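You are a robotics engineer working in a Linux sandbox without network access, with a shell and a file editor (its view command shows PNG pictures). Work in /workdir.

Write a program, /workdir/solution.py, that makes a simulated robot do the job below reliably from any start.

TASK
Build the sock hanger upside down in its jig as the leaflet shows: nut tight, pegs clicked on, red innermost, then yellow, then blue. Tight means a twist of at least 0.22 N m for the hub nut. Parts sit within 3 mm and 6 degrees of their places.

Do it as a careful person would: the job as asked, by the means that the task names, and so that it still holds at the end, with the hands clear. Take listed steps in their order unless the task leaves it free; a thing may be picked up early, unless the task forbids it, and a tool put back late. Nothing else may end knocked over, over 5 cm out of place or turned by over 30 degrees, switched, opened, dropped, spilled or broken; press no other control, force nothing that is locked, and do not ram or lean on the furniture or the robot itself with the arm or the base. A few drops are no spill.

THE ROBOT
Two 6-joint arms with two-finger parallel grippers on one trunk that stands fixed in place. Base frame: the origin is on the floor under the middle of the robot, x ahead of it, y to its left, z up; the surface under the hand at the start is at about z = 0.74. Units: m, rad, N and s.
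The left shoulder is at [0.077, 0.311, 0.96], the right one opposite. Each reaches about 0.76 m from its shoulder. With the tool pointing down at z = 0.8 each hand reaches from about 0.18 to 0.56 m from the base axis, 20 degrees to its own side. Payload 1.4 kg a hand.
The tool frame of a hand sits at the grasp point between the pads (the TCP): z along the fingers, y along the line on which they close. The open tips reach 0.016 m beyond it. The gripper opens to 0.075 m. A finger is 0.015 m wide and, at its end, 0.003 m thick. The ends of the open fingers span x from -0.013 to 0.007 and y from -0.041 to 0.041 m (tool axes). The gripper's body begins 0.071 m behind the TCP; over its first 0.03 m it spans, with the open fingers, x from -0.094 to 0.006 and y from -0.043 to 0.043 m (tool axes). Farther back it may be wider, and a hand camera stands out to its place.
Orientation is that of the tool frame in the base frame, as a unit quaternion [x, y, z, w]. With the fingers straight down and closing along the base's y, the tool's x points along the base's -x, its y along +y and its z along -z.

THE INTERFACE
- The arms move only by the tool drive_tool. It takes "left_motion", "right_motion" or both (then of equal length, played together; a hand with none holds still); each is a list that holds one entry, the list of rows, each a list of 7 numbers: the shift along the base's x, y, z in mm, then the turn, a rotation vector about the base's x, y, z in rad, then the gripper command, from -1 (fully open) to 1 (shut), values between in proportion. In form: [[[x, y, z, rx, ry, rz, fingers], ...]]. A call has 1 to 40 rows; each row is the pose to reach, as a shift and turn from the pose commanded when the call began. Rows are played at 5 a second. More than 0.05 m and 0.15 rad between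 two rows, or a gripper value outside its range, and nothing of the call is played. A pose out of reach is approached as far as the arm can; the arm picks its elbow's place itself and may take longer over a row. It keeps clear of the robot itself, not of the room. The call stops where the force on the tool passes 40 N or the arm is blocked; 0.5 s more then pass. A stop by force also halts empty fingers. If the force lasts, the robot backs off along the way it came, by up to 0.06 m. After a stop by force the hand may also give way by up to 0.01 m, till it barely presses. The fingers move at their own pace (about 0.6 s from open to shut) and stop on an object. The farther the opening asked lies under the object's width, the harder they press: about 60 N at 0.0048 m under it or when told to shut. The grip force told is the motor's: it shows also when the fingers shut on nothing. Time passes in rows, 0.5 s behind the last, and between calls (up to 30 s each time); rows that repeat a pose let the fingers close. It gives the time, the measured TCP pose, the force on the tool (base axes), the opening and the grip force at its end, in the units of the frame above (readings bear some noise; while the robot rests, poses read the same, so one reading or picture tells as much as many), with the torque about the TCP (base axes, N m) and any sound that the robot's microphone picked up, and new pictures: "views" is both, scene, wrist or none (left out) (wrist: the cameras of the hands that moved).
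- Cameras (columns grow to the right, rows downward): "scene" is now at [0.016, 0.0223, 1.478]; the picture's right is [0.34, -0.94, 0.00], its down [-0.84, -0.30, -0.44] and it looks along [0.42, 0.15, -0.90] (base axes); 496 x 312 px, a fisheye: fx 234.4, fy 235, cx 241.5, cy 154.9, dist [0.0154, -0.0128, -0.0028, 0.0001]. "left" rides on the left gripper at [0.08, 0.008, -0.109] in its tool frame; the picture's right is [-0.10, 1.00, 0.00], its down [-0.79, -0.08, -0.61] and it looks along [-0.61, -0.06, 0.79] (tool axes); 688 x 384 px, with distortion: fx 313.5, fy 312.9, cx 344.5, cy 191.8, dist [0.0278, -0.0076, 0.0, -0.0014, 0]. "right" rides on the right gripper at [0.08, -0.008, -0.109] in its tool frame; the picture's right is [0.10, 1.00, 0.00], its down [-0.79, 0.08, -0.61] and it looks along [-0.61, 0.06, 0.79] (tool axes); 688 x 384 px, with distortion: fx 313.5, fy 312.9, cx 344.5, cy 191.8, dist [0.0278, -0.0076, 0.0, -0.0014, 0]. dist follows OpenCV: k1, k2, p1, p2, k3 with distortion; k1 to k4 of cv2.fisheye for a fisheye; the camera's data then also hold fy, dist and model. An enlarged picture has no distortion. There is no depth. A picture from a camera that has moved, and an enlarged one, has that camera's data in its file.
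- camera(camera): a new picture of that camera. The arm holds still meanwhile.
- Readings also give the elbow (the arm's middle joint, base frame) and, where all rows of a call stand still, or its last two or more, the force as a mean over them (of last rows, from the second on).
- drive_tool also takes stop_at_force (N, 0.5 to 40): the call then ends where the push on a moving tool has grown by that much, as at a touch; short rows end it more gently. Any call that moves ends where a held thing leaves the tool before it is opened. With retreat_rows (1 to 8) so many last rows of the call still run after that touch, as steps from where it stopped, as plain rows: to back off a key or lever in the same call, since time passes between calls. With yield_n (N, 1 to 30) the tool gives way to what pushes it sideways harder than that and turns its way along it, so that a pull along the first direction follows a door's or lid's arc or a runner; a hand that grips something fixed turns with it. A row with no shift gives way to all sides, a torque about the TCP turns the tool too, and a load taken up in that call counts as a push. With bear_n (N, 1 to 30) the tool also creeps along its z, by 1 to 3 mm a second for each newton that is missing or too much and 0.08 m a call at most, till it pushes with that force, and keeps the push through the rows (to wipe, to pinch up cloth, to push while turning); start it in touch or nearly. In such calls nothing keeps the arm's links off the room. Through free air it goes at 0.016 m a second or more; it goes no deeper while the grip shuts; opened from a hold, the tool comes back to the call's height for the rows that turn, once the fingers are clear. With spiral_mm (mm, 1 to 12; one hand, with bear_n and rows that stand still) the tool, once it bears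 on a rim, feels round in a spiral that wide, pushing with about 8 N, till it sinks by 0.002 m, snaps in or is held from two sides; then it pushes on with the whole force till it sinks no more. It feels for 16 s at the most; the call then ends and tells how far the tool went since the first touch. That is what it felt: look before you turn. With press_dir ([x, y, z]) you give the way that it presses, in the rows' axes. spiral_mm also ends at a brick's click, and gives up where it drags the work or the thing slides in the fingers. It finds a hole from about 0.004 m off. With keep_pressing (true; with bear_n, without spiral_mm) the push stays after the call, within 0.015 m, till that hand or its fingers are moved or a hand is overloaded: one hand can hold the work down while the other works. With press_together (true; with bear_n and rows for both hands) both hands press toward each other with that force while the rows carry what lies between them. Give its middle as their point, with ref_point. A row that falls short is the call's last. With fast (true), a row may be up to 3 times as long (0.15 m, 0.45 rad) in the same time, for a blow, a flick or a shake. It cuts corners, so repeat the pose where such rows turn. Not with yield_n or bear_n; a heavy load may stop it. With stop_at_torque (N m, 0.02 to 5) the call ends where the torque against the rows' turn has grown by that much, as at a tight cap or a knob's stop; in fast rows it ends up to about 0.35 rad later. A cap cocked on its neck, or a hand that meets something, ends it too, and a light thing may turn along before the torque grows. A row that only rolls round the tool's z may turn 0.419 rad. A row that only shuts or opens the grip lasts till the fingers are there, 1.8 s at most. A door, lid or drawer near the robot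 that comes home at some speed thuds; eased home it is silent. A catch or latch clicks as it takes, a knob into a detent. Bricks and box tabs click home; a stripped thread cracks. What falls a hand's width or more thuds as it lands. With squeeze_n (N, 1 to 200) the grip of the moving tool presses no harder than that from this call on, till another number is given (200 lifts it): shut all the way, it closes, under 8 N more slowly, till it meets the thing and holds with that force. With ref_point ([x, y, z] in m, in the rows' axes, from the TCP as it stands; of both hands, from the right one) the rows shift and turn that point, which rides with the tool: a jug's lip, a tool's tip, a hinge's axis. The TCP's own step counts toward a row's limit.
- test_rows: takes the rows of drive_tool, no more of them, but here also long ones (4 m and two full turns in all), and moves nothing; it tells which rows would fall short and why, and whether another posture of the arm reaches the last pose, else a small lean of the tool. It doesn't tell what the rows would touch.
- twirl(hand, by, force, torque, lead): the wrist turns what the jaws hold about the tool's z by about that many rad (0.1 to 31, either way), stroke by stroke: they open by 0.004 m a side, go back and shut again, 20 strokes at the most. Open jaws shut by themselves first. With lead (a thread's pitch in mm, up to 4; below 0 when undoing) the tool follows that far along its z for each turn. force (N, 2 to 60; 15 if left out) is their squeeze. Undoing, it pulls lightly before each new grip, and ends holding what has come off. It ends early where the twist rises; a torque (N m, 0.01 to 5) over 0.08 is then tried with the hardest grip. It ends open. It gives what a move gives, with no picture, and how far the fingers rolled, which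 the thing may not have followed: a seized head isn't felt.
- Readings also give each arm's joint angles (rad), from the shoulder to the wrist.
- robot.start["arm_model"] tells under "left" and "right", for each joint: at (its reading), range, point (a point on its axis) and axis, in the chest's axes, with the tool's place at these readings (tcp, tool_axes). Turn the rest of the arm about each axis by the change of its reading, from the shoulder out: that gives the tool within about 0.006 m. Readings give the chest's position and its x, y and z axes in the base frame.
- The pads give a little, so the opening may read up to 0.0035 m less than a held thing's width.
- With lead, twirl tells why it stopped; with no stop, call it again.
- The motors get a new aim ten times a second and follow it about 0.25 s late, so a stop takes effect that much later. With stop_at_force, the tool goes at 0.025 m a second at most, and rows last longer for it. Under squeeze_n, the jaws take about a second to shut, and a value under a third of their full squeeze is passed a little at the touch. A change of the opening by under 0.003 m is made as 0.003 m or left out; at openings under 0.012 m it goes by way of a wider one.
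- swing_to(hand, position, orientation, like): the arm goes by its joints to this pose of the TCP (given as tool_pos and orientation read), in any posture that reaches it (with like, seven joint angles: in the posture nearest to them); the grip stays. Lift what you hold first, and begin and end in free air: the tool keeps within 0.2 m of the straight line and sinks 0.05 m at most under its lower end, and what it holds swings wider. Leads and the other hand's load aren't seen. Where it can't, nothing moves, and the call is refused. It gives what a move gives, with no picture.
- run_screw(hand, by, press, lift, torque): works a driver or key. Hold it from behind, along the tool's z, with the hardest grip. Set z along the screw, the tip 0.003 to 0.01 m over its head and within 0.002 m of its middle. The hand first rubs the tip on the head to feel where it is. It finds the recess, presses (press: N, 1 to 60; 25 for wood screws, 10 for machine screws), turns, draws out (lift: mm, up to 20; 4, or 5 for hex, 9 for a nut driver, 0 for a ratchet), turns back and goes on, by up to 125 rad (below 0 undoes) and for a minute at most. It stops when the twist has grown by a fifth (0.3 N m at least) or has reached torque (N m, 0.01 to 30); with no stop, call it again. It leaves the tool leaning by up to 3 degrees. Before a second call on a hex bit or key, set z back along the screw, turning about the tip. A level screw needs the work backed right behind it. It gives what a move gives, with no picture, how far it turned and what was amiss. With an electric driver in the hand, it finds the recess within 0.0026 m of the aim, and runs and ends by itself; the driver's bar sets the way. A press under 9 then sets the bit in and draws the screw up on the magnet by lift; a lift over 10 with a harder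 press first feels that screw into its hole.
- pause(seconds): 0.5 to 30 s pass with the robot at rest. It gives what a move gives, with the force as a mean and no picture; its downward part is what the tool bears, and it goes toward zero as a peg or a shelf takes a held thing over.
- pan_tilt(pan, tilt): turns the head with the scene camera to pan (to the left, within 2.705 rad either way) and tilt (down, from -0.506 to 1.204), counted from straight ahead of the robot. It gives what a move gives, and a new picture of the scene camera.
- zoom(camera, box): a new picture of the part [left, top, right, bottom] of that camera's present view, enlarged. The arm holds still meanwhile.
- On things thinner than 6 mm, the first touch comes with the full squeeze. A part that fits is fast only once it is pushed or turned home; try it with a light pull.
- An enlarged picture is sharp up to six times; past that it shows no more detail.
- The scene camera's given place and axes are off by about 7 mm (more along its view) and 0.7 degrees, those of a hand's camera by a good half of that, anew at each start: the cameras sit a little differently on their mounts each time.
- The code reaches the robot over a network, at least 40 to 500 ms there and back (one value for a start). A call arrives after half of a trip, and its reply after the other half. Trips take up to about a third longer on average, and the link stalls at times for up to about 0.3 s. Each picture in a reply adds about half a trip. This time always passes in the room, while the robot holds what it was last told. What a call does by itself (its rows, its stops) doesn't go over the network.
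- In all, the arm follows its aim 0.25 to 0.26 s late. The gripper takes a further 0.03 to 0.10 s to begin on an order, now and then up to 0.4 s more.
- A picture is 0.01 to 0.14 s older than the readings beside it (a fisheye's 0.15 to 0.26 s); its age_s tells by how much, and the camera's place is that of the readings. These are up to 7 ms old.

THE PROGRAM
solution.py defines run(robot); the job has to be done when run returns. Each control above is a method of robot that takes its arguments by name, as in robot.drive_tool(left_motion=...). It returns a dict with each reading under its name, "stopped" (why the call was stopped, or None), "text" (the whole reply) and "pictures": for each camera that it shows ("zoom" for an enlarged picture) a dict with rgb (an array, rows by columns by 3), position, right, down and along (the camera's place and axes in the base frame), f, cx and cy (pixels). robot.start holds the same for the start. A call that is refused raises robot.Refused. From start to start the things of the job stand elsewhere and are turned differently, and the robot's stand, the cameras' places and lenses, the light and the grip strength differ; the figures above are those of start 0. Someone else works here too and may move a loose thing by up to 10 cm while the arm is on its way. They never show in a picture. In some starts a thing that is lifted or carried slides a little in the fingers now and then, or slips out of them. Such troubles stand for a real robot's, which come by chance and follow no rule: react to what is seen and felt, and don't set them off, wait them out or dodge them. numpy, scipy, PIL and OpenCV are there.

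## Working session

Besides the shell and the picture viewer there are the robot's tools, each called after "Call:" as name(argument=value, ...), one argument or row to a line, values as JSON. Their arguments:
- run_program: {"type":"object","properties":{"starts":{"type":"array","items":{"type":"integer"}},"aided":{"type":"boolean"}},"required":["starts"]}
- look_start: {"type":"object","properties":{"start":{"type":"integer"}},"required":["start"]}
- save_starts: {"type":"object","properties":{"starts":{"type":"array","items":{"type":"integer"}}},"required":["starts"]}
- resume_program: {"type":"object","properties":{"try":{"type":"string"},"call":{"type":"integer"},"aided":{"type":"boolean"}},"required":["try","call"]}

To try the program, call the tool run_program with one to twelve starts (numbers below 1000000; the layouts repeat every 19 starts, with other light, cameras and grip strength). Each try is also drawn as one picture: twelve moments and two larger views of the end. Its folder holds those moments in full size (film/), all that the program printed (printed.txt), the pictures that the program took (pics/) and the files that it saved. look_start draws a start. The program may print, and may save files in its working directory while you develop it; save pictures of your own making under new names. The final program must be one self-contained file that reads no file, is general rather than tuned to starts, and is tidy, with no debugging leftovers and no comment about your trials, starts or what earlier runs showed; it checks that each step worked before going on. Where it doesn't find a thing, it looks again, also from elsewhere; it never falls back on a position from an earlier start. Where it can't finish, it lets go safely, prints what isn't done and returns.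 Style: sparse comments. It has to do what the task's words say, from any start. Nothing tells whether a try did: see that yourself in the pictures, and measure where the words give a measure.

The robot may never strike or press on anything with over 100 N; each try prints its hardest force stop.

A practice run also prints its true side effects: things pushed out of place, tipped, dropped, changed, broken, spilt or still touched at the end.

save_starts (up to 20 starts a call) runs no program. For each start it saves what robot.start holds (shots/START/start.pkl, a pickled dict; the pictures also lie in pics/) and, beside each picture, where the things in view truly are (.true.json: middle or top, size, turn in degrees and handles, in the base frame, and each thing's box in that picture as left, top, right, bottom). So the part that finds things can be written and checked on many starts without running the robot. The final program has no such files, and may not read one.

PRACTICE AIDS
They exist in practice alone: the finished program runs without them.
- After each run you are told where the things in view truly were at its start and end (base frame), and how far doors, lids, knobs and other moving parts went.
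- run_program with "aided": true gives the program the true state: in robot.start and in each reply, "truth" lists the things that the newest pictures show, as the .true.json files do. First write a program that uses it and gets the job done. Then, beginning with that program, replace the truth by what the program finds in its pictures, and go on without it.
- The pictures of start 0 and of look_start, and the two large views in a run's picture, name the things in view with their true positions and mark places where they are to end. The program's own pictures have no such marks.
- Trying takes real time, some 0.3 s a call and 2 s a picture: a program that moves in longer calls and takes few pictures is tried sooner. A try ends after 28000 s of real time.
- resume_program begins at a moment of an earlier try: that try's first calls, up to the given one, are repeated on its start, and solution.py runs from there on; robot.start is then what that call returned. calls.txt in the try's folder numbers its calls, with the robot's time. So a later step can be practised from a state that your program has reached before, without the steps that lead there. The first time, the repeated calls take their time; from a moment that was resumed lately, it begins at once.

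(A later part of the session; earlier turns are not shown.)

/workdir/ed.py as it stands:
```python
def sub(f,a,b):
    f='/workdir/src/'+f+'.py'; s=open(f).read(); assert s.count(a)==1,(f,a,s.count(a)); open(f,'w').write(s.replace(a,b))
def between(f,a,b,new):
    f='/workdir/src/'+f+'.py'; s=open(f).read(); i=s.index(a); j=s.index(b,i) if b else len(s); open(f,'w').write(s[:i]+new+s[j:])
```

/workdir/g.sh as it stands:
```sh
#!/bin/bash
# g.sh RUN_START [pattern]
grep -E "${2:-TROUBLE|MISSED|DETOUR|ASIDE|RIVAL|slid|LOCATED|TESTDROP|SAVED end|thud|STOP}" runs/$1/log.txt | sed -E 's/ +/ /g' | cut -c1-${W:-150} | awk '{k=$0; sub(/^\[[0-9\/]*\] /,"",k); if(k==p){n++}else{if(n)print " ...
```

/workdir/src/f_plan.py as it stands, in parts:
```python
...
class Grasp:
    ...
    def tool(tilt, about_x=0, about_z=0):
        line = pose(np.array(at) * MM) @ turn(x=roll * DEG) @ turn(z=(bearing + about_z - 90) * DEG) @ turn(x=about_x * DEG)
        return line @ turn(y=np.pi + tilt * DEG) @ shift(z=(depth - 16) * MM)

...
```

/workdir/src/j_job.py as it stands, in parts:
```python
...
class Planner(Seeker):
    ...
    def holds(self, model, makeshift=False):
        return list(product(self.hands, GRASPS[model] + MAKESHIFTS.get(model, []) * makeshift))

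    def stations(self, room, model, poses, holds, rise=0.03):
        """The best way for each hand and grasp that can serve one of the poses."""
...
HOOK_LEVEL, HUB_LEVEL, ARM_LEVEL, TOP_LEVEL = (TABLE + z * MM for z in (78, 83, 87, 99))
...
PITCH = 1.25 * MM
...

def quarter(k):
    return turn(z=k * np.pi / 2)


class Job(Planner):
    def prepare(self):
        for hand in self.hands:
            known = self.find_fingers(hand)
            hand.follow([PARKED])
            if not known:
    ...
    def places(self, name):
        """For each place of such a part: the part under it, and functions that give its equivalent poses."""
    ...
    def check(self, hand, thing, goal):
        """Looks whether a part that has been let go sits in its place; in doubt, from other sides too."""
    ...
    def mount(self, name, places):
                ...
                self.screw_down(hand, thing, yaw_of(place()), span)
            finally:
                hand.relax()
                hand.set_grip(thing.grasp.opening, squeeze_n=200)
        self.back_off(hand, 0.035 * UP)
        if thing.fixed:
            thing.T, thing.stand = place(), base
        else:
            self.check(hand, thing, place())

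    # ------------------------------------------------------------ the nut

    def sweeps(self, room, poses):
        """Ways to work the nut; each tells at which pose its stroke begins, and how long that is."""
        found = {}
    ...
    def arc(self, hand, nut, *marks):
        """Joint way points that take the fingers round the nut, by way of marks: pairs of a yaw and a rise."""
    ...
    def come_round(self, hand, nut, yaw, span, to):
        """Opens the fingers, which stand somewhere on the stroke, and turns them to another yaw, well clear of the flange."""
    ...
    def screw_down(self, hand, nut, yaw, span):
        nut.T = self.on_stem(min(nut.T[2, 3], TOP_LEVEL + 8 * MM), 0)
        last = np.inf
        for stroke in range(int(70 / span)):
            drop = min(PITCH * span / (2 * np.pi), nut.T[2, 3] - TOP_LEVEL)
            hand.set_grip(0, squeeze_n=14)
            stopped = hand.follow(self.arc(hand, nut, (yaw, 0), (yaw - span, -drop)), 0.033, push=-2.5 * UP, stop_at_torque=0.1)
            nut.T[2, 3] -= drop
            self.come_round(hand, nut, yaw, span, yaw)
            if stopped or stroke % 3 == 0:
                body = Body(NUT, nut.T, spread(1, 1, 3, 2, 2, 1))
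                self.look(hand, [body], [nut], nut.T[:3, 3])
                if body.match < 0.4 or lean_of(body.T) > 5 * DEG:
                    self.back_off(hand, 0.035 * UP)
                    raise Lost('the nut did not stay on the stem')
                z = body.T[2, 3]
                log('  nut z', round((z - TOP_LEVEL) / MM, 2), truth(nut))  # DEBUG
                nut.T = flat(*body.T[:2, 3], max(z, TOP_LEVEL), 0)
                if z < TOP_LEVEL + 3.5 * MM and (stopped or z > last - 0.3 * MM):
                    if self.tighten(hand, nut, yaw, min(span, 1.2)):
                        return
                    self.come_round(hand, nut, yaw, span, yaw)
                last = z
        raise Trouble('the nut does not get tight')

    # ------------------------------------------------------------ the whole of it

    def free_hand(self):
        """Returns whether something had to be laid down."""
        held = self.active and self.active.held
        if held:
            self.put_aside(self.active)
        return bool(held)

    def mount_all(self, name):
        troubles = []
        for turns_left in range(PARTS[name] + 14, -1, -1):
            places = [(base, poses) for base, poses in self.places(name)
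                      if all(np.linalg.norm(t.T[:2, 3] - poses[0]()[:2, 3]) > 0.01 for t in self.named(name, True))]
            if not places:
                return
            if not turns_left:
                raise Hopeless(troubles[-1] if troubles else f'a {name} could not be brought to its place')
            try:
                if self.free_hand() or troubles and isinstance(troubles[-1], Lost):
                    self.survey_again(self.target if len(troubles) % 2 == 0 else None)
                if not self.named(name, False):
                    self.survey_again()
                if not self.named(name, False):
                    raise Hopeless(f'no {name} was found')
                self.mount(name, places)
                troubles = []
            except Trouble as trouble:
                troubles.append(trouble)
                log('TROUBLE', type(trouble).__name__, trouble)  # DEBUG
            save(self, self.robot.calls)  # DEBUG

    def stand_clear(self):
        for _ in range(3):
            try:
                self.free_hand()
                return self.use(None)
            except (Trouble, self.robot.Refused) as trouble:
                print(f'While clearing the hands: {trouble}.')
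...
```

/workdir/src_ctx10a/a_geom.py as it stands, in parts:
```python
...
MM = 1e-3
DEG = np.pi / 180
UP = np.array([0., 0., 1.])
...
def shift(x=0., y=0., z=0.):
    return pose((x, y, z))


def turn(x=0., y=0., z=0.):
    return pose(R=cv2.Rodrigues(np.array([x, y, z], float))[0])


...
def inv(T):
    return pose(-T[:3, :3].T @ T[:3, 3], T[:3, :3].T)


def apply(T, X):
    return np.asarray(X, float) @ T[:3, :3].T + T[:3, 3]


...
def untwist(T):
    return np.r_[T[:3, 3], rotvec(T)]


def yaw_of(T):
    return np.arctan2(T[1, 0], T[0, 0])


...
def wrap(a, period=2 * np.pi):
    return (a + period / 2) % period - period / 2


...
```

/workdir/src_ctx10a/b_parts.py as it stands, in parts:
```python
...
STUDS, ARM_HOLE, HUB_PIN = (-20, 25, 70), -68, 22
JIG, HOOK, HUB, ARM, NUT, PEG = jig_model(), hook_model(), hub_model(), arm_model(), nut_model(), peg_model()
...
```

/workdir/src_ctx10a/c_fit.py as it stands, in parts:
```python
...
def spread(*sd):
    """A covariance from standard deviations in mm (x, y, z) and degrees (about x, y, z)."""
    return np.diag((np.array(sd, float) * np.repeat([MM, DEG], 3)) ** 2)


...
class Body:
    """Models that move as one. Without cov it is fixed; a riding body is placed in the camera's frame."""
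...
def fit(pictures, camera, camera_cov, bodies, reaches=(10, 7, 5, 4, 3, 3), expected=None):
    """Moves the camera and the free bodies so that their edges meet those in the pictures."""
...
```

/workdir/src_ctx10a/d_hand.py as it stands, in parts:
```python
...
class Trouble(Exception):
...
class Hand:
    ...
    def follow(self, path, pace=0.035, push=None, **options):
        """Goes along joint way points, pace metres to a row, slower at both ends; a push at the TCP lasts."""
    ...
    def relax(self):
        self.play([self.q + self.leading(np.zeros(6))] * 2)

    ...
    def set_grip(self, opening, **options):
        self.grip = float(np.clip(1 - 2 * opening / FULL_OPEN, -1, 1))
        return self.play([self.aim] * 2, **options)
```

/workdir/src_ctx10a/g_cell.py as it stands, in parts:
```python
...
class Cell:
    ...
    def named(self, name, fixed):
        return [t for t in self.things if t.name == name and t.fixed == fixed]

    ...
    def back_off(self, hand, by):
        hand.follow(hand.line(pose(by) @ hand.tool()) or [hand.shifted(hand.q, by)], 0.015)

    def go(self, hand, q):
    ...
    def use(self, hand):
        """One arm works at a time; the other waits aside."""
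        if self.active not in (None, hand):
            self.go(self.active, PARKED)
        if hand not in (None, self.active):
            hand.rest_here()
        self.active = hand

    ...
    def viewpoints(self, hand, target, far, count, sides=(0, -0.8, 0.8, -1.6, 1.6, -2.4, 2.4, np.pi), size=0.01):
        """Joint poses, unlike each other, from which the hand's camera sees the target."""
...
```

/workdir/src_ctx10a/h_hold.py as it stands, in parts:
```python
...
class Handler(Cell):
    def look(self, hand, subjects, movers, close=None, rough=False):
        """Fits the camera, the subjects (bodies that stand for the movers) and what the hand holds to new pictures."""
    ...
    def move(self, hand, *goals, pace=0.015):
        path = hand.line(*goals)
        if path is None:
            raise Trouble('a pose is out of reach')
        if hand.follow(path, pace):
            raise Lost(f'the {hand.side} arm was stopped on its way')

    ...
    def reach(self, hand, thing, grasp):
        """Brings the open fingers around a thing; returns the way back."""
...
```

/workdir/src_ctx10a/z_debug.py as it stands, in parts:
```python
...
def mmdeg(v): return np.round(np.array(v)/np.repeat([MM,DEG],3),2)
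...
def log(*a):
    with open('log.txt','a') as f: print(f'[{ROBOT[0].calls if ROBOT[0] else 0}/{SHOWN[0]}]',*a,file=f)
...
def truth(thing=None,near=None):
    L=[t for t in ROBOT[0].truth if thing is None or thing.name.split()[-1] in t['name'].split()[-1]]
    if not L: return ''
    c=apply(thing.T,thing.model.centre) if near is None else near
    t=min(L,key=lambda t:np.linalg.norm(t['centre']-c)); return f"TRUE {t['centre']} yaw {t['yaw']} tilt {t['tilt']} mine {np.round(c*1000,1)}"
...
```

```bash
cd /workdir && cat src/f_plan.py src/g_cell.py | grep -v '^$'
```

```text
# ---------------------------------------------------------------- keeping clear
CELL = 2 * MM
MAP_CORNER, MAP_SHAPE = np.array([-0.1, -0.9]), (550, 900)
SNUG, CLOSE, WIDE = 2.5 * MM, 8 * MM, 17 * MM
CRUISE = 0.11
def skin(solids, spacing):
    """Points spread over the surfaces of convex solids."""
    points = []
    for solid in solids:
        for a, b, c in solid[ConvexHull(solid).simplices]:
            n = 1 + int(2 * max(np.linalg.norm(b - a), np.linalg.norm(c - a), np.linalg.norm(c - b)) / spacing)
            u, v = np.array([(i, j) for i in range(n + 1) for j in range(n + 1 - i)]).T / n
            points.append(a + np.outer(u, b - a) + np.outer(v, c - a))
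    points = np.vstack([np.vstack(solids)] + points)
    return points[np.unique(np.round(points / spacing), axis=0, return_index=True)[1]]
FINGER_SKIN = {s: skin(m.solids, 5 * MM) for s, m in FINGERS.items()}
PALM_SKIN = skin(PALM.solids + [s * MM for s in (box(66, 98, -21, 21, -130, -98), box(0, 80, -14, 14, -140, -112),
                                                 lathe([(42, -140), (42, -215)], -44, 0, 12))], 14 * MM)
def hand_skin(opening):
    return np.vstack([FINGER_SKIN[s] + [0, s * opening / 2, 0] for s in (1, -1)] + [PALM_SKIN])
# What the robot keeps off its own trunk, whatever the opening.
GUARD = np.vstack([hand_skin(FULL_OPEN), skin([box(-102, 0, -64, 64, -75, -46) * MM], 16 * MM)])
def trunk_gap(hand, q, points):
    """The room to spare between the robot's trunk and points that ride on the tool."""
    X = apply(hand.chain.forward(q)[0], np.vstack([points, GUARD]))
    if X[:, 0].min() < 0.2:
        X = np.vstack([X, apply(hand.tool(q), points)])
    X = X[X[:, 0] < 0.2, None]
    return np.linalg.norm(np.maximum(0, np.maximum(TRUNK[:, 0] - X, X - TRUNK[:, 1])), axis=2).min(initial=0.04) - 6 * MM
def raise_heights(heights, solid):
    planes = ConvexHull(solid).equations
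    low = np.clip(((solid.min(0)[:2] - MAP_CORNER) / CELL).astype(int), 0, MAP_SHAPE)
    high = np.clip(((solid.max(0)[:2] - MAP_CORNER) / CELL).astype(int) + 2, 0, MAP_SHAPE)
    window = heights[low[0]:high[0], low[1]:high[1]]
    cells = (np.moveaxis(np.indices(window.shape), 0, 2) + low) * CELL + MAP_CORNER
    nz = np.where(np.abs(planes[:, 2]) < 1e-4, 1e-4, planes[:, 2])
    z = -(cells @ planes[:, :2].T + planes[:, 3] - 0.5 * CELL * np.hypot(planes[:, 0], planes[:, 1])) / nz
    top, bottom = z[..., nz > 0].min(2), z[..., nz < 0].max(2)
    np.maximum(window, np.where(top > bottom, np.minimum(top, solid[:, 2].max()), 0), out=window)
class Room:
    """The height of whatever stands at each spot of the table."""
    def __init__(self, solids):
        heights = np.full(MAP_SHAPE, TABLE)
        for solid in solids:
            raise_heights(heights, solid)
        self.maps = {}
        for margin, over in ((SNUG, 0.8 * MM), (CLOSE, CLOSE), (WIDE, 1.3 * WIDE)):
            disc = cv2.getStructuringElement(cv2.MORPH_ELLIPSE, (2 * int(round(margin / CELL)) + 1,) * 2)
            self.maps[margin] = cv2.dilate(heights.astype(np.float32), disc) + over
    def depth(self, points, margin):
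        """How far the points would have to rise to keep the margin."""
        i, j = np.clip(((points[:, :2] - MAP_CORNER) / CELL + 0.5).astype(int), 0, np.array(MAP_SHAPE) - 1).T
        return (self.maps[margin][i, j] - points[:, 2]).max()
    def meet(self, eye, ray):
        """Where a ray comes down on the table, or on what stands there."""
        return next((X for X in eye + np.outer(np.arange(0.1, 1.4, 0.004), ray) if self.depth(X[None], SNUG) > -8 * MM), eye + 1.4 * ray)
    def route(self, hand, goal, points):
        """Joint way points to the goal on which the points, riding on the tool, stay clear; or None."""
        start = hand.q
        fixed = inv(hand.chain.forward(goal + hand.bent(goal))[0]) @ inv(twist(hand.x[hand.BASE])) @ hand.tool(goal)
        base, bend = twist(hand.x[hand.BASE]), hand.bent(goal)
        spots = [hand.tool(q)[:2, 3] for q in (start, goal)]
        def clear(q, floor, near):
            T = base @ hand.chain.forward(q + bend)[0] @ fixed
            X = apply(T, points)
            ends = min(np.linalg.norm((q - e) * JOINT_LEVERS) for e in (start, goal))
            aside = min(np.linalg.norm(T[:2, 3] - spot) for spot in spots)
            margin, gap = (WIDE, 0.012) if ends > 3.5 * near else (CLOSE, 0.002) if ends > near else (SNUG, -0.0055)
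            return (X[:, 2].min() > TABLE + min(floor, 1.5 * (aside - 0.04))
                    and self.depth(X, margin) < 0 and trunk_gap(hand, q, points) > gap)
        def passable(path, *care):
            for a, b in zip(path, path[1:]):
                n = 2 + int(np.linalg.norm((b - a) * JOINT_LEVERS) / 0.008)
                if not all(clear(q, *care) for q in a + np.outer(rng.permutation(n) + 0.5, b - a) / n):
                    return False
            return True
        def exits(q):
            outs = [[]] + [[hand.shifted(q, [0.05, 0, 0.02])]] * int(trunk_gap(hand, hand.shifted(q, 0.04 * UP), points) < 0.015)
            return [out + [hand.shifted([q, *out][-1], lift * UP)] for lift in (0, 0.03, 0.06, 0.1, 0.15, 0.22) for out in outs]
        rng, ups, downs = np.random.default_rng(1), exits(start), [way[::-1] for way in exits(goal)]
        paths = [[start, *up, *down, goal] for up, down in product(ups, downs)]
        for _ in range(300):
            via = hand.shifted(start + (goal - start) * rng.uniform(0.2, 0.8) + rng.normal(0, 0.2, 6), rng.uniform(0, 0.2) * UP)
            if hand.chain.slack(via) > 0.01:
                paths.append([start, *ups[rng.integers(len(ups) - 2)], via, *downs[rng.integers(len(downs) - 2)], goal])
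        paths.sort(key=lambda p: np.linalg.norm(np.diff(p, axis=0) * JOINT_LEVERS, axis=1).sum() + 0.1 * len(p))
        cares = (CRUISE, 0.015), (CRUISE, 0.04), (0, 0.04), (0, 0.1)
        return next((p[1:] for care in cares for p in paths if passable(p, *care)), None)
# ---------------------------------------------------------------- ways to hold the parts
class Grasp:
    """The tool's pose in a part's frame, the width between the pads, and how much wider they open (mm).
    Pads that close askew turn the part; seated is the grasp that they then have."""
    def __init__(self, T, width, spare, cost=0.0, seated=None):
        self.T, self.width, self.cost, self.seated = T, width * MM, cost, seated or self
        self.opening = min(FULL_OPEN, (width + spare) * MM)
    def fits(self, model):
        return all(model.distance(apply(T, hand_skin(w))).min() > 0.7 * MM
                   for T, w in ((self.seated.T, self.width + 3 * MM), (self.T, self.opening)))
    def clears(self, model, rest):
        """Whether the hand can stay off the table when the part rests on it this way."""
        return any(apply(T @ self.T, hand_skin(self.opening))[:, 2].min() > 0.8 * MM for T in alike(model, rest))
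def fan(at, bearing, width, depth, tilts, spare=14, cost=0.0, roll=0, skew=None):
    """Grasps that lean about a closing line through `at`, which lies `depth` from the tips (mm and degrees)."""
    def tool(tilt, about_x=0, about_z=0):
        line = pose(np.array(at) * MM) @ turn(x=roll * DEG) @ turn(z=(bearing + about_z - 90) * DEG) @ turn(x=about_x * DEG)
        return line @ turn(y=np.pi + tilt * DEG) @ shift(z=(depth - 16) * MM)
    if skew is None:
        return [Grasp(tool(tilt), width, spare, cost + (tilt / 50) ** 2) for tilt in tilts]
    return [Grasp(tool(tilt, *skew), width, spare, cost + np.abs(skew).sum() / 15, Grasp(tool(tilt), width, 8)) for tilt in tilts]
def fitting(grasps):
    return {model: [g for g in options if g.fits(model)] for model, options in grasps.items()}
TILTS, SLANTS, SIDEWAYS = np.arange(-60, 61, 7.5), np.arange(30, 61, 7.5), np.arange(45, 136, 15)
ARM_SPOTS = (-38, 0), (-10, 0.2), (20, 0.6), (45, 1.0)
GRASPS = fitting({
    HOOK: [g for a, side in product(np.arange(-60, 61, 15), (0, 180))
           for g in fan((0, 0, 21), a + side, 8, 6, np.arange(-90, 91, 7.5), spare=16, cost=(a * DEG) ** 2)],
    HUB: [g for a in (0, -15, 15) for g in fan((0, 0, 10), 45 + a, 64, 4.5, TILTS, cost=abs(a) / 25)],
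    NUT: fan((0, 0, 13.5), 0, 32, 6, TILTS, spare=18),
    ARM: [g for (x, cost), side in product(ARM_SPOTS, (90, -90)) for g in fan((x, 0, 8), side, 14, 3, TILTS, cost=cost)],
    PEG: fan((0, 0, 55), 0, 14, 8, TILTS) + fan((0, 0, 56), 90, 12, 8, TILTS, cost=0.3)
    + [g for s in (1, -1) for g in fan((0, -2 * s, 54), 0, 14, 3, s * SLANTS, cost=2) + fan((s, 0, 54), 90, 12, 3, s * SLANTS, cost=2)]})
# These only serve to lay a part down elsewhere.
MAKESHIFTS = fitting({
    ARM: [g for x, side, roll in product((-72, -60, -45, 0, 45, 60, 72), (90, -90), (-20, -10, 0, 10, 20)) for tilt in TILTS
          for g in fan((x, 0, 9), side, 14, 2.5, [tilt], 14, 0.5 + abs(x) / 50 + (tilt / 50) ** 2, skew=(roll, 0))]
    + [g for x, side, roll, skew in product((-42, 2, 47), (90, -90), (-90, 90), (0, -15, 15))
       for g in fan((x, -3.5 * np.sign(roll), 6), side, 12, 3, TILTS[2:-2:2], cost=abs(x) / 50, roll=roll, skew=(skew, 0))]
    + [g for x, a, tilt in product(STUDS, range(0, 360, 20), (-45, -37, -30, -15, 0, 15, 30, 37, 45))
       for g in fan((x, 0, 16 + abs(tilt) / 15), a, 6, 2, [tilt], 14, 2.5 + abs(x) / 50)]
    + [g for x, a, z in product(STUDS, (0, 180), (19, 22.5))
       for g in fan((x, 0, z), a, 6, 2.5, (-90, -75, -60, 60, 75, 90), 14, abs(x) / 50 + (z - 19) / 4)],
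    PEG: [g for s, skew in product((1, -1), product((0, -22, 22), repeat=2))
          for g in fan((0, -s, 57), 0, 14, 4, s * SIDEWAYS, 16, 2, skew=skew) + fan((0, 0, 57), 90, 12, 4, s * SIDEWAYS, 16, 2, skew=skew)]
    + [g for a in range(0, 360, 20) for g in fan((0, 0, 6), a, 14, 3.5, SIDEWAYS, 12, 3, skew=(0, 0))]})
SYMMETRY = {HOOK: 1, HUB: 4, NUT: 24, ARM: 1, PEG: 2}
SKINS = {model: skin(model.solids, 4 * MM) for model in GRASPS}
def alike(model, T):
    return [T @ turn(z=-2 * np.pi * k / SYMMETRY[model]) for k in range(SYMMETRY[model])]
def releases(kind):
    """Poses in which a part may be let go on the table, each with the one that it will come to; the best come first."""
    first, *others = (T for T, _ in kind.rests[:1 if kind.model in (HUB, NUT) else None])
    leaning = [shift(z=0.002) @ resting(ARM, roll) for roll in (-33, 33) if kind.model is ARM]
    return [(T, first) for T in [first] + leaning] + [(T, T) for T in others]
def clearing(room, empty, loaded, way, least):
    """How far the hand and its load go along the way to be well clear: inf if hemmed in, None if they meet something."""
    if way[2] > 0.999:
        far = max(least, room.depth(loaded, CLOSE) + 0.012)
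        return far if far < 0.14 else np.inf
    for far in np.arange(0.005, 0.1, 0.005):
        if room.depth((loaded if far > 0.012 else empty) + far * way, SNUG) > 1.5 * MM:
            return None
        if far * way[2] >= 0.7 * least and room.depth(loaded + far * way, CLOSE) < -0.008:
            return far
    return np.inf
def station(hand, room, T, grasp, model, rise=0.03, slack=0.06):
    """Whether the hand can work with the part at T: returns a cost and the shift to where it comes in from, or None."""
    tool = T @ grasp.T
    if tool[2, 2] > -0.3:
        return None
    points = hand_skin(grasp.opening)
    empty = apply(tool, points)
    q = hand.solve(tool, slack=slack) if room.depth(empty, SNUG) < (0 if slack else 2 * MM) else None
    need = 3 * MM if slack else -4 * MM
    if q is None or trunk_gap(hand, q, points) < need:
        return None
    loaded = np.vstack([empty, apply(T, SKINS[model])])
    for way in [unit(UP - tool[2, 1] * tool[:3, 1])] + [-tool[:3, 2]] * int(loaded[:, 2].min() < TABLE + 0.01):
        far = clearing(room, empty, loaded, way, rise)
        if far is None:
            continue
        away = (rise if far == np.inf else far) * way
        above = hand.solve(pose(away) @ tool, q, slack=slack / 2)
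        gap = -1 if above is None else min(trunk_gap(hand, k, points) for k in (q, (q + above) / 2, above))
        if gap >= need:
            left = min(hand.chain.slack(q), hand.chain.slack(above) + 0.03)
            upper = empty[points[:, 2] < -0.02]
            risks = room.depth(upper, CLOSE) > 0, room.depth(upper, WIDE) > 0, far == np.inf, gap < 0.012
            return 0.12 / (left + 0.05) + np.dot(risks, (0.8, 0.2, 3, 1)), away
    return None
# ---------------------------------------------------------------- the work cell
class Thing:
    def __init__(self, kind, T, stand=None):
        self.kind, self.model, self.name = kind, kind.model, kind.name
        self.T, self.stand = T, stand
        self.fixed = kind.name == 'jig'
        self.grasp = self.in_hand = self.doubt = None
    def solids(self):
        return [apply(self.T, s) for s in self.model.solids]
def outside(region, points):
    """How far the points lie beyond the outline of a region, seen from above."""
    sides = ConvexHull(region[:, :2]).equations
    return (points[:, :2] @ sides[:, :2].T + sides[:, 2]).max(1)
def looking(eye, target, roll):
    along = unit(target - eye)
    right = unit(np.cross(UP, along))
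    return pose(eye, np.c_[right, np.cross(along, right), along]) @ turn(z=roll)
class Cell:
    def __init__(self, robot):
        self.robot = robot
        self.hands = [Hand(robot, side) for side in ('left', 'right')]
        self.things, self.jig, self.board = [], None, []
        self.scene_fix, self.active = np.eye(4), None
        self.table = self.laid_out = None
        self.rng = np.random.default_rng(0)
    def named(self, name, fixed):
        return [t for t in self.things if t.name == name and t.fixed == fixed]
    def missing(self):
        return {KINDS[name]: n - sum(t.name == name for t in self.things) for name, n in PARTS.items()}
    def room(self, *without):
        return Room([s for t in self.things if t not in without for s in t.solids()] + self.board)
    def relocate(self, part, T):
        for peg in (t for t in self.things if t.stand is part):
            peg.T = T @ inv(part.T) @ peg.T
        part.T = T
    def scene_view(self):
        whole = Picture(self.robot.pan_tilt(pan=0.0, tilt=1.05)['pictures']['scene'])
        pictures = []
        for y in (0.55, 0.18, -0.18, -0.55):
            centre = whole.project(apply(inv(whole.told), [0.47, y, TABLE]))[0]
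            centre = np.clip(centre, 70, [whole.w - 70, whole.h - 70]).astype(int).tolist()
            corners = [centre[0] - 70, centre[1] - 70, centre[0] + 70, centre[1] + 70]
            pictures.append(Picture(self.robot.zoom(camera='scene', box=corners)['pictures']['zoom']))
        return Survey(pictures, self.scene_fix @ pictures[0].told)
    def first_survey(self):
        survey = self.scene_view()
        foot = survey.board()
        found = survey.find({KINDS['jig']: 1})
        if not found:
            raise Trouble('the jig was not found')
        jig = Body(JIG, found[0][1], spread(50, 50, 0.1, 0.05, 0.05, 10))
        survey.bodies.pop()
        self.scene_fix = survey.register(jig)
        survey.explain(jig.parts, jig.T)
        self.jig = Thing(KINDS['jig'], flat(*jig.T[:2, 3], TABLE, wrap(yaw_of(jig.T), np.pi)))
        self.things = [self.jig]
        if foot is not None:
            along = unit(foot[1] - foot[0])
            back = np.cross(UP, along) * np.sign(np.cross(UP, along)[0])
            ends = apply(self.scene_fix, foot + np.outer([-0.005, 0.005], along))
            self.board = [np.array([e + d * back + h * UP for e in ends
                                    for d, h in ((0, 0), (0.08, 0.33), (0.2, 0.33), (0.2, 0))])]
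        self.collect(survey)
        self.table = survey.corners()
        self.laid_out = np.vstack([s for t in self.things for s in t.solids()])
    def collect(self, survey):
        """Adds the things that are missing, as far as the survey shows them."""
        for kind, T in survey.find({KINDS['rack']: 2 - len(self.named('rack', False))}):
            rack = Thing(kind, T)
            self.things.append(rack)
            for place in RACK_PLACES:
                colour = survey.peg_colour(T @ place)
                if colour:
                    self.things.append(Thing(KINDS[colour + ' peg'], T @ place, rack))
        self.things += [Thing(kind, T) for kind, T in survey.find(self.missing())]
    def bulk(self, hand):
        """Points on the hand and its load, in the tool's frame."""
        load = [apply(hand.held.in_hand, SKINS[hand.held.model])] if hand.held else []
        return np.vstack([hand_skin(max(hand.opening, 0.01))] + load)
    def back_off(self, hand, by):
        hand.follow(hand.line(pose(by) @ hand.tool()) or [hand.shifted(hand.q, by)], 0.015)
    def go(self, hand, q):
        if q is None:
            raise Trouble('a pose is out of reach')
        room, points = self.room(), self.bulk(hand)
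        if room.depth(apply(hand.tool(), points), SNUG) > 0:
            self.back_off(hand, min(0.1, room.depth(apply(hand.tool(), points), CLOSE) + 0.005) * UP)
        path = room.route(hand, q, points)
        if path is None:
            raise Trouble('no clear way was found')
        if hand.follow(path, 0.045):
            raise Lost(f'the {hand.side} arm was stopped on its way')
    def use(self, hand):
        """One arm works at a time; the other waits aside."""
        if self.active not in (None, hand):
            self.go(self.active, PARKED)
        if hand not in (None, self.active):
            hand.rest_here()
        self.active = hand
    def structure(self, *without):
        return Body([(t.model, t.T) for t in self.things if t.fixed and t not in without], np.eye(4))
    def fingers(self, hand, **options):
        return Body(hand.parts(), inv(hand.lens), rides=True, **options)
    def others(self, near, *without):
        """What may hide a part of the view."""
        return Body([(t.model, t.T) for t in self.things if not t.fixed and t not in without
                     and np.linalg.norm(t.T[:2, 3] - near[:2]) < 0.25], np.eye(4), weight=0)
    def viewpoints(self, hand, target, far, count, sides=(0, -0.8, 0.8, -1.6, 1.6, -2.4, 2.4, np.pi), size=0.01):
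        """Joint poses, unlike each other, from which the hand's camera sees the target."""
        room, points, options = self.room(), hand_skin(FULL_OPEN), []
        solids = [(t.model, t.T) for t in self.things if t.model.distance(apply(inv(t.T), [target]))[0] > MM] + [(LEDGE, ALONE)]
        marks = target + np.vstack([circle(r, 0.008, n=4) for r in (0.01, size)])
        home = np.arctan2(*(hand.chain.points[0] - target)[1::-1])
        for more, side, rise, roll in product((0, 0.05), sides, (0.75, 0.55, 0.95, 1.2), (0, -0.3, 0.3)):
            eye = apply(pose(target) @ turn(z=home + side) @ turn(y=-rise), [far + more, 0, 0])
            tool = looking(eye, target, roll) @ turn(x=-0.12) @ inv(hand.lens)
            q = hand.solve(tool, slack=0.1) if room.depth(apply(tool, points), WIDE) < -0.015 else None
            if q is not None and abs(q[4] - np.pi / 2) < 0.8 and trunk_gap(hand, q, points) > 0.015:
                options.append((unhidden(marks - eye, [(m, pose(-eye) @ T) for m, T in solids]).sum(), q))
        options = [q for shown, q in options if shown >= max(o[0] for o in options) - 1]
        chosen = options[:1]
        while 0 < len(chosen) < min(count, len(options)):
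            chosen.append(max(options, key=lambda q: min(np.linalg.norm(q - c) for c in chosen)))
        return chosen
    def find_fingers(self, hand):
        """Measures where the camera sits on the hand; returns whether the fingers were made out well."""
        shots, found = [], []
        for opening, zoom in ((FULL_OPEN, 1.5), (0.02, 2.0)):
            hand.set_grip(opening)
            shots.append((hand.picture(apply(inv(hand.lens), [0, 0, -0.005]), zoom), hand.parts()[:2]))
        hand.set_grip(FULL_OPEN)
        for step in product(range(-8, 9, 4), repeat=3):
            prior, cov = inv(hand.told_lens), moved_spread(spread(4, 4, 4, 0.4, 0.4, 0.4), hand.told_lens)
            T, matches = prior @ pose(np.array(step) * MM), []
            for picture, parts in shots:
                body = Body(parts, prior, cov, rides=True)
                body.T = T
                for reaches in ((16, 12, 9), (7, 5, 4, 3, 3)):
                    fit([picture], np.eye(4), np.eye(6), [body], reaches)
                prior, T, cov = body.T, body.T, 3 * body.post
                matches.append(body.match)
            found.append((np.mean(matches), inv(T)))
        match, hand.lens = max(found, key=lambda f: f[0])
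        log('  fingers', hand.lens[:3, 3] / MM, round(match, 2), sum(f[0] > match - 0.03 for f in found))  # DEBUG
        return match > 0.7
    def sight_jig(self, hand):
        """Corrects the hand's calibration by a view of the jig."""
        picture, jig = hand.picture(), self.structure()
        bodies = [jig, self.fingers(hand, weight=0), self.others(self.jig.T[:3, 3])]
        expected, cov = hand.camera()[0], hand.camera_spread()
        rng = np.random.default_rng(0)
        for attempt in range(14):
            camera = expected @ twist(rng.multivariate_normal(np.zeros(6), cov) * min(attempt, 1.5))
            camera = camera @ slide(picture, camera, bodies, [jig], 70)
            camera = fit([picture], camera, 4 * cov, bodies, (40, 30, 22, 16, 12, 8), expected)[0]
            camera, seen_cov = fit([picture], camera, cov, bodies, (7, 5, 4, 3, 3), expected)
            if jig.match > 0.62:
                break
        log('  jig', mmdeg(untwist(inv(expected) @ camera)), round(jig.match, 2), round(jig.seen), attempt)  # DEBUG
        show(picture, camera, bodies, 'jig')  # DEBUG
        if jig.match > 0.62:
            hand.learn(camera, seen_cov)
        return jig.match > 0.62
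    def calibrate(self, hand):
        good = 0
        for q in self.viewpoints(hand, self.jig.T[:3, 3] + 0.06 * UP, 0.28, 8, (0, -0.4, 0.4, -0.8, 0.8)):
            self.go(hand, q)
            good += self.sight_jig(hand)
            if good == 4:
                break
        if good < 2:
            raise Trouble(f'the {hand.side} hand could not make out the jig')
```

```bash
cd /workdir && cat src/i_search.py | grep -v '^$'; sed -n 1,141p src/c_fit.py | grep -v '^$' | sed -n '1,22p;60,112p'
```

```text
# ---------------------------------------------------------------- looking for what is missing
View = namedtuple('View', 'pictures camera hiders evidence ray marks')
NOOKS = [np.array([x, y, TABLE]) for x in (0.17, 0.48) for y in (-0.42, -0.14, 0.14, 0.42)]
def locate(kind, views, spot):
    """The pose, however it lies, of a thing whose paint shows near the spot in several views; or None."""
    model, rng = kind.model, np.random.default_rng(0)
    points = rng.permutation(SKINS[model])[:90] - model.centre
    def cover(turns, places):
        X = np.einsum('nij,kj->nki', turns.as_matrix(), points) + places[:, None]
        score = -100 * np.maximum(0, TABLE - MM - X[..., 2].min(1))
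        for view in views:
            picture = view.pictures[0]
            uv = picture.project(apply(inv(view.camera), X.reshape(-1, 3))).reshape(len(X), -1, 2)
            blur = 0.2 * model.radius * picture.f[0] / np.linalg.norm(spot - view.camera[:3, 3])
            explained = [1 / (1 + (((uv - mark) ** 2).sum(2).min(1) / blur ** 2) ** 2) for mark in view.marks]
            score += (picture.sample(view.evidence, uv).mean(1) + 2 * np.mean(explained, axis=0) - 2) / len(views)
        return score
    rests = Rotation.from_matrix(rng.choice([T[:3, :3] for T, _ in kind.rests], 7000))
    turns = Rotation.concatenate([Rotation.from_quat(rng.normal(size=(7000, 4))), Rotation.from_rotvec(np.outer(range(7000), UP)) * rests])
    places = spot + rng.normal(0, 0.15 * model.radius, (14000, 3))
    places[:, 2] = np.maximum(places[:, 2], TABLE - (turns.as_matrix()[:, 2] @ points.T).min(1))
    best = cover(turns, places).reshape(40, 350).argmax(1) + 350 * np.arange(40)
    for size in np.geomspace(0.12, 0.015, 8):
        parents = np.repeat(best, 40)
        noise = rng.normal(0, size, (len(parents), 6)) * (np.arange(len(parents)) % 40 > 0)[:, None]
        turns, places = turns[parents] * Rotation.from_rotvec(2 * noise[:, :3]), places[parents] + model.radius * noise[:, 3:]
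        best = cover(turns, places).reshape(40, 40).argmax(1) + 40 * np.arange(40)
    found = []
    for R, place in zip(turns[best].as_matrix(), places[best]):
        body, edges = Body([(model, pose(-model.centre))], pose(place, R), spread(4, 4, 4, 12, 12, 12)), []
        for reaches, view in product(((12, 9, 7), (5, 4, 3)), views):
            fit(view.pictures, view.camera, spread(0.3, 0.3, 0.3, 0.05, 0.05, 0.05), [body, view.hiders], reaches)
            body.prior, body.cov = body.T, body.post + spread(*[reaches[0] / 30] * 3, *[reaches[0] / 6] * 3)
            edges.append((body.match * body.seen, body.seen + 10))
        paint = cover(Rotation.from_matrix([body.T[:3, :3]]), body.T[None, :3, 3])[0]
        (matched, seen), T = np.sum(edges[-len(views):], axis=0), body.T @ pose(-model.centre)
        found.append((matched / seen + 0.4 * paint, matched, T, kind.at_rest(T)))
    score, _, T, lying = max(found, key=lambda f: f[0] + 0.15 * np.log(1 + f[1]) + 0.08 * (f[3] is not None))
    log(f'  LOCATED {kind.name} {score:.2f}', apply(T, model.centre) / MM, 'up', T[2, :3], 'rest', lying is not None, np.sort([f[0] for f in found])[::-1][:8])  # DEBUG
    return None if score < 0.55 else T if lying is None else lying
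class Seeker(Handler):
    def patches(self, kind, picture, camera, hiders, spot, reach):
        """Where a picture shows paint of the kind that no known thing explains: a map (-1 to 1), and each patch's ray and pixels."""
        def cover(parts):
            return grown(shadow(picture, camera, parts, ALONE), 3) > 0
        rays = picture.rays(np.indices((picture.w, picture.h)).T) @ camera[:3, :3].T
        far = (spot[2] - camera[2, 3]) / np.minimum(rays[:, 2], -0.01)
        ground = camera[:3, 3] + rays * far[:, None]
        near = (np.linalg.norm(ground - spot, axis=1) < reach) & (outside(self.table, ground) < -8 * MM)
        for solid in self.board:
            near &= ~Model([solid / MM], step=100).hides(camera[:3, 3], ground, 6 * MM)
        near = near.reshape(picture.h, -1) & ~cover(hiders + [(t.model, t.T) for t in self.things if t.kind.paints == kind.paints])
        known = cover([(t.model, t.T) for t in self.things])
        if (near & ~known).sum() < 500:
            return None, []
        paint = (paint_map(picture, near & ~known)[kind.paints[0]] & near).astype(np.uint8)
        paint = cv2.morphologyEx(cv2.morphologyEx(paint, cv2.MORPH_OPEN, square(3)), cv2.MORPH_CLOSE, square(5))
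        _, labels, stats, centres = cv2.connectedComponentsWithStats(paint)
        at = np.round(centres[1:]).astype(int) @ [1, picture.w]
        areas = stats[1:, cv2.CC_STAT_AREA] * (far[at] / picture.f[0] / MM) ** 2
        evidence = np.select([paint > 0, ~near, known], [1, -0.2, -0.6], -1).astype(np.float32)
        merits = areas * (1.2 - np.linalg.norm(ground[at] - spot, axis=1) / reach) ** 2
        found = [(unit(rays[at[k]]), self.rng.choice(np.argwhere(labels.T == k + 1), 30))
                 for k in np.argsort(-merits) if 3.5 * kind.model.radius / MM < areas[k] < 6000]
        return cv2.GaussianBlur(evidence, (0, 0), 1.5), found
    def sightings(self, kind, spot, far, count):
        """Looks at a spot from several sides; yields the views that show something of the kind there."""
        hands = sorted(self.hands, key=lambda h: np.linalg.norm(h.chain.points[0] - spot))
        stands = ((hand, q) for hand in hands for q in self.viewpoints(hand, spot, far, count, size=0.6 * kind.model.radius))
        for hand, q in islice(stands, count):
            try:
                self.use(hand)
                self.go(hand, q)
                hand.set_grip(FULL_OPEN)
            except Trouble:
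                continue
            pictures, camera, _ = self.look(hand, [], [], spot)
            own = [(m, hand.tool() @ T) for m, T in hand.parts()]
            evidence, found = self.patches(kind, pictures[0], camera, own, spot, 2 * far - 0.3)
            log('  sighting', kind.name, spot / MM, len(found))  # DEBUG
            if found:
                yield View(pictures, camera, Body(own + [(t.model, t.T) for t in self.things], ALONE, weight=0), evidence, *found[0])
    def examine(self, kind, spot):
        """Measures a thing that lies near the spot, and adds it to those known."""
        views = list(islice(self.sightings(kind, spot, 0.22, 4), 2))
        if len(views) < 2:
            return False
        across = [np.eye(3) - np.outer(v.ray, v.ray) for v in views]
        crossing = spot + np.linalg.solve(sum(across) + 0.001 * np.eye(3), sum(A @ (v.camera[:3, 3] - spot) for A, v in zip(across, views)))
        keep_views(kind, views, crossing)  # DEBUG
        T = locate(kind, views, crossing)
        if T is not None:
            self.things.append(Thing(kind, T))
            log('   ', truth(self.things[-1]))  # DEBUG
        return T is not None
    def search(self, kind, survey):
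        """Looks with the hands' cameras: first where the survey hints at something, then where it can't see."""
        room = self.room()
        found = self.patches(kind, survey.view, survey.camera, [(LEDGE, ALONE)], self.jig.T[:3, 3], 1)[1]
        if any(self.examine(kind, room.meet(survey.camera[:3, 3], ray)) for ray, _ in found[:3]):
            return True
        return any(self.examine(kind, room.meet(view.camera[:3, 3], view.ray))
                   for nook in NOOKS for view in self.sightings(kind, nook, 0.28, 2))
    def survey_again(self, doubted=None):
        """Keeps the loose things that still lie where they did, and looks for the others."""
        self.use(None)
        survey = self.scene_view()
        survey.board()
        survey.register(self.structure())
        survey.explain(self.structure().parts, np.eye(4))
        for rack in self.named('rack', False):
            pegs = [t for t in self.things if t.stand is rack]
            kind = Kind('rack', RACK, rack.kind.paints, [(0, 0, 360)], [(PEG, inv(rack.T) @ t.T) for t in pegs])
            if not survey.confirms(kind, rack.T):
                for _, T in survey.find({kind: 1}):
                    self.relocate(rack, T)
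        self.things = [t for t in self.things if t.fixed or t.model is RACK or t is not doubted
                       and (survey.peg_colour(t.T) in t.kind.paints if t.stand else survey.confirms(t.kind, t.T))]
        kept, unsure = len(self.things), []
        self.collect(survey)
        show_survey(survey, self.things)  # DEBUG
        for thing in self.things[kept:]:
            usual = thing.model is HOOK or thing.model is not PEG and lean_of(thing.T) < 0.1
            if not usual or doubted and thing.kind is doubted.kind:
                self.things.remove(thing)
                if not self.examine(thing.kind, apply(thing.T, thing.model.centre)):
                    (unsure if doubted else self.things).append(thing)
        for kind, count in self.missing().items():
            while count and self.search(kind, survey):
                count -= 1
            self.things += [t for t in unsure if t.kind is kind][:count]
# ---------------------------------------------------------------- fitting models to pictures
def spread(*sd):
    """A covariance from standard deviations in mm (x, y, z) and degrees (about x, y, z)."""
    return np.diag((np.array(sd, float) * np.repeat([MM, DEG], 3)) ** 2)
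def adjoint(T):
    R, (x, y, z) = T[:3, :3], T[:3, 3]
    return np.block([[R, np.array([[0, -z, y], [z, 0, -x], [-y, x, 0]]) @ R], [np.zeros((3, 3)), R]])
def moved_spread(cov, T):
    """The covariance of a pose error, restated from the frame T into its parent frame."""
    A = adjoint(T)
    return A @ cov @ A.T
EXACT = spread(*[0.01] * 6)
class Body:
    """Models that move as one. Without cov it is fixed; a riding body is placed in the camera's frame."""
    def __init__(self, parts, T, cov=None, rides=False, weight=1.0):
        self.parts = parts if isinstance(parts, list) else [(parts, np.eye(4))]
        self.T, self.prior, self.cov, self.rides, self.weight = T, T, cov, rides, weight
        self.match = self.seen = 0.0
    def in_camera(self, camera):
        return self.T if self.rides else inv(camera) @ self.T
def unhidden(X, hiders):
    """Which points (camera frame) no model hides."""
    for k, reach in enumerate(reaches):
        if k % 3 == 0:
            points = [edge_points(p, camera, bodies) for p in pictures]
        rows = [np.zeros((0, n + 4))]
        for picture, per_body in zip(pictures, points):
            px = max(3, int(reach * min(1, picture.f[0] / 600) ** 0.7))
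            for j, (b, edges) in enumerate(zip(bodies, per_body)):
                if not len(edges):
                    continue
                M = b.in_camera(camera)
                X, uv, normal, length = project_edges(picture, M, edges)
                offset, sure = picture.nearest_edges(uv, normal, px)
                G = np.stack([((picture.project(X + 1e-5 * e) - uv) * normal).sum(1) for e in np.eye(3)], 1) / 1e-5
                J = np.zeros((len(X), n))
                if not b.rides:
                    J[:, :6] = -np.c_[G, np.cross(X, G)]
                if b.cov is not None:
                    at, G = 6 + 6 * free.index(b), G @ M[:3, :3]
                    J[:, at:at + 6] = np.c_[G, np.cross(edges[:, :3], G)]
                rows.append(np.c_[J, offset, sure, length * picture.holds(uv, 2), np.full(len(X), j)])
        rows = np.vstack(rows)
        J, (offset, sure, length, owner) = rows[:, :n], rows[:, n:].T
        weight = sure * length * np.array([b.weight for b in bodies])[owner.astype(int)] / 2.5
        back = np.concatenate([untwist(inv(T) @ T0) for T, T0 in zip([camera] + [b.T for b in free], start)])
        x = np.zeros(n)
        for scale in reach * np.array([0.5, 0.35, 0.25, 0.2, 0.2]):
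            w = weight / (1 + ((offset - J @ x) / scale) ** 2) ** 1.5
            info = (J.T * w) @ J + prior
            x = np.linalg.solve(info, (J.T * w) @ offset + prior @ back)
        camera = camera @ twist(x[:6])
        for i, b in enumerate(free):
            b.T = b.T @ twist(x[6 + 6 * i:12 + 6 * i])
    cov = np.linalg.inv(info)
    good = sure * length * np.exp(-((offset - J @ x) / 1.3) ** 2)
    for j, b in enumerate(bodies):
        b.seen = length[owner == j].sum()
        b.match = good[owner == j].sum() / max(b.seen, 1)
    for i, b in enumerate(free):
        b.post = cov[6 + 6 * i:12 + 6 * i, 6 + 6 * i:12 + 6 * i]
    return camera, cov[:6, :6]
def slide(picture, camera, bodies, targets, span):
    """The turn of the camera that best lays the targets' edges on the picture's, within span pixels."""
    found = [project_edges(picture, b.in_camera(camera), e)
             for b, e in zip(bodies, edge_points(picture, camera, bodies)) if b in targets and len(e)]
    if not found:
        return np.eye(4)
    _, uv, normal, weight = (np.concatenate(c) for c in zip(*found))
    maps = np.pad(picture.oriented(), ((0, 0), (span + 2, span + 2), (span + 2, span + 2)), constant_values=0.15)
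    way = np.round(np.arctan2(normal[:, 1], normal[:, 0]) / np.pi * 8).astype(int) % 8
    score = np.zeros((2 * span + 1,) * 2, np.float32)
    for (u, v), k, w in zip(np.round(uv).astype(int) + 2, way, weight):
        score += w * maps[k, v:v + 2 * span + 1, u:u + 2 * span + 1]
    grid = np.arange(-span, span + 1) / span
```

```bash
cd /workdir && rm -rf src_ctx11a && cp -r src src_ctx11a && cat > /tmp/e.py <<'E'
from ed import *
sub('j_job','''def quarter(k):
    return turn(z=k * np.pi / 2)
''','''def quarter(k):
    return turn(z=k * np.pi / 2)


def hung(bed, swing, droop):
    """The pose of an arm that has swung out of its bed about the stem, and droops from its pin (degrees)."""
    pin = shift(x=(ARM_HOLE - HUB_PIN) * MM) @ turn(z=swing * DEG) @ shift(x=HUB_PIN * MM)
    return bed @ pin @ shift(z=abs(droop) * 0.18 * MM) @ turn(y=droop * DEG) @ shift(x=-ARM_HOLE * MM)
''')
sub('j_job','''            self.use(hand)
            self.reach(hand, thing, thing.grasp)
''','''            if self.strays(hand):
                self.loosen(hand, thing, yaw_of(place()), span)
                return self.rebed_arms(hand)
            self.reach(hand, thing, thing.grasp)
''')
sub('j_job','''            self.check(hand, thing, place())

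''','''            self.check(hand, thing, place())
        if model is NUT and self.strays(hand):
            thing.fixed = False
            raise Trouble('an arm has left its cradle')

''')
sub('j_job','''        raise Trouble('the nut does not get tight')
''','''        raise Trouble('the nut does not get tight')

    def loosen(self, hand, nut, yaw, span):
        """Undoes the nut far enough for the arms to tilt."""
        rise = PITCH * span / (2 * np.pi)
        self.reach(hand, nut, nut.grasp)
        for _ in range(round(min(2.5 * MM, TOP_LEVEL + 5.5 * MM - nut.T[2, 3]) / rise)):
            self.come_round(hand, nut, yaw, span, yaw - span)
            hand.set_grip(0)
            hand.follow(self.arc(hand, nut, (yaw - span, 0), (yaw, rise)), 0.033)
            nut.T[2, 3] += rise
        hand.relax()
        hand.set_grip(nut.grasp.opening)
        self.back_off(hand, 0.035 * UP)

    # ------------------------------------------------------------ arms that have left their cradles

    def bed(self, arm):
        return min((place() for _, (place,) in self.places('arm')), key=lambda T: np.linalg.norm(T[:2, 3] - arm.T[:2, 3]))

    def strays(self, hand):
        """Looks at the arms under the nut from several sides; returns those that are out of their cradles."""
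        def fitted(T):
            hole, edges = shift(x=ARM_HOLE * MM), []
            body = Body([(ARM, inv(hole))], T @ hole, spread(1, 1, 1, 1, 2, 2))
            for reaches, (pictures, camera, hiders) in product(((12, 8), (5, 3)), views):
                fit(pictures, camera, spread(0.3, 0.3, 0.3, 0.05, 0.05, 0.05), [body] + hiders, reaches)
                body.prior, body.cov = body.T, 2 * body.post
                edges.append((body.match * body.seen, body.seen + 10))
            matched, seen = np.sum(edges[len(views):], axis=0)
            return matched / seen, body.T @ inv(hole)

        self.use(hand)
        arms, views, strays = self.named('arm', True), [], []
        for q in self.viewpoints(hand, self.jig.T[:3, 3] + 0.06 * UP, 0.28, 3, (0, -0.4, 0.4, -0.8, 0.8)):
            self.go(hand, q)
            pictures, camera, bodies = self.look(hand, [], arms)
            views.append((pictures, camera, [Body(b.parts, b.T, rides=b.rides, weight=0) for b in bodies]))
        for arm in arms:
            bed = self.bed(arm)
            match, T = found = fitted(bed)
            if match < 0.55:
                found = max((fitted(hung(bed, *angles)) for angles in product(range(-42, 43, 3), range(-3, 22, 4))), key=lambda f: f[0])
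            off = apply(inv(bed) @ found[1], [0.07, 0, 0])[1:] / MM
            log('  ARM', round(match, 2), round(found[0], 2), off, mmdeg(untwist(inv(bed) @ found[1])), truth(arm))  # DEBUG
            if found[0] > 0.5 and np.abs(off).max() > 4.5:
                arm.T = found[1]
                strays.append(arm)
        return strays

    def rebed(self, arm):
        """Lifts an arm that hangs on its pin over the rail, and lays it into its cradle."""
        bed, room = self.bed(arm), self.room(arm)
        picks = self.stations(room, ARM, [arm.T], [hold for hold in self.holds(ARM) if hold[1].T[0, 3] > 0.01])
        puts = self.stations(room, ARM, [bed], picks)
        if not puts:
            raise Trouble('an arm hangs where it cannot be taken')
        hand, grasp = min(puts, key=lambda hold: picks[hold].cost + puts[hold].cost + hold[1].cost + (hold[0] is not self.active))
        log('REBED', hand.side, bed[:2, 3] / MM, grasp.T[:3, 3] / MM)  # DEBUG
        self.use(hand)
        self.reach(hand, arm, grasp)
        hand.set_grip(0)
        swing = wrap(yaw_of(arm.T) - yaw_of(bed)) / DEG
        for T in hung(bed, swing, -5), hung(bed, 0, -5), bed:
            self.move(hand, T @ grasp.T, pace=0.005)
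            log('   moved', mmdeg(untwist(inv(T) @ hand.tool() @ inv(grasp.T))), hand.opening)  # DEBUG
        arm.T = bed
        hand.relax()
        hand.set_grip(grasp.opening)
        self.back_off(hand, 0.035 * UP)

    def rebed_arms(self, hand):
        """The arms hold each other back by way of the hub, so this may take some rounds."""
        for _ in range(4):
            strays = self.strays(hand)
            if not strays:
                break
            for arm in strays:
                self.rebed(arm)
''')
E
python3 - < /tmp/e.py; ls runs/036_start78/state_* | tr '\n' ' '; ./g.sh 036_start78 'SAVED' | sed -n 7,10p; ls runs/033_start12/state_* | tr '\n' ' '; ./g.sh 033_start12 'SAVED\|TROUBLE\|nut z\|PLACED nut' | sed -n 6,30p | cut -c1-150
```

```text
runs/036_start78/state_1014.pkl runs/036_start78/state_1159.pkl runs/036_start78/state_118.pkl runs/036_start78/state_1295.pkl runs/036_start78/state_145.pkl runs/036_start78/state_1465.pkl runs/036_start78/state_172.pkl runs/036_start78/state_191.pkl runs/036_start78/state_218.pkl runs/036_start78/state_343.pkl runs/036_start78/state_353.pkl runs/036_start78/state_36.pkl runs/036_start78/state_513.pkl runs/036_start78/state_63.pkl runs/036_start78/state_668.pkl runs/036_start78/state_817.pkl runs/036_start78/state_91.pkl runs/036_start78/state_end.pkl [191/55] SAVED 191 call 191 sim 392.0 real 783 cpu 72
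[218/63] SAVED 218 call 218 sim 433.4 real 881 cpu 75
[343/82] SAVED 343 call 343 sim 835.9 real 2144 cpu 84
[353/84] SAVED 353 call 353 sim 860.5 real 2183 cpu 88
runs/033_start12/state_1003.pkl runs/033_start12/state_110.pkl runs/033_start12/state_1202.pkl runs/033_start12/state_132.pkl runs/033_start12/state_1355.pkl runs/033_start12/state_156.pkl runs/033_start12/state_187.pkl runs/033_start12/state_217.pkl runs/033_start12/state_230.pkl runs/033_start12/state_36.pkl runs/033_start12/state_486.pkl runs/033_start12/state_506.pkl runs/033_start12/state_533.pkl runs/033_start12/state_63.pkl runs/033_start12/state_659.pkl runs/033_start12/state_70.pkl runs/033_start12/state_753.pkl runs/033_start12/state_870.pkl runs/033_start12/state_end.pkl 
```

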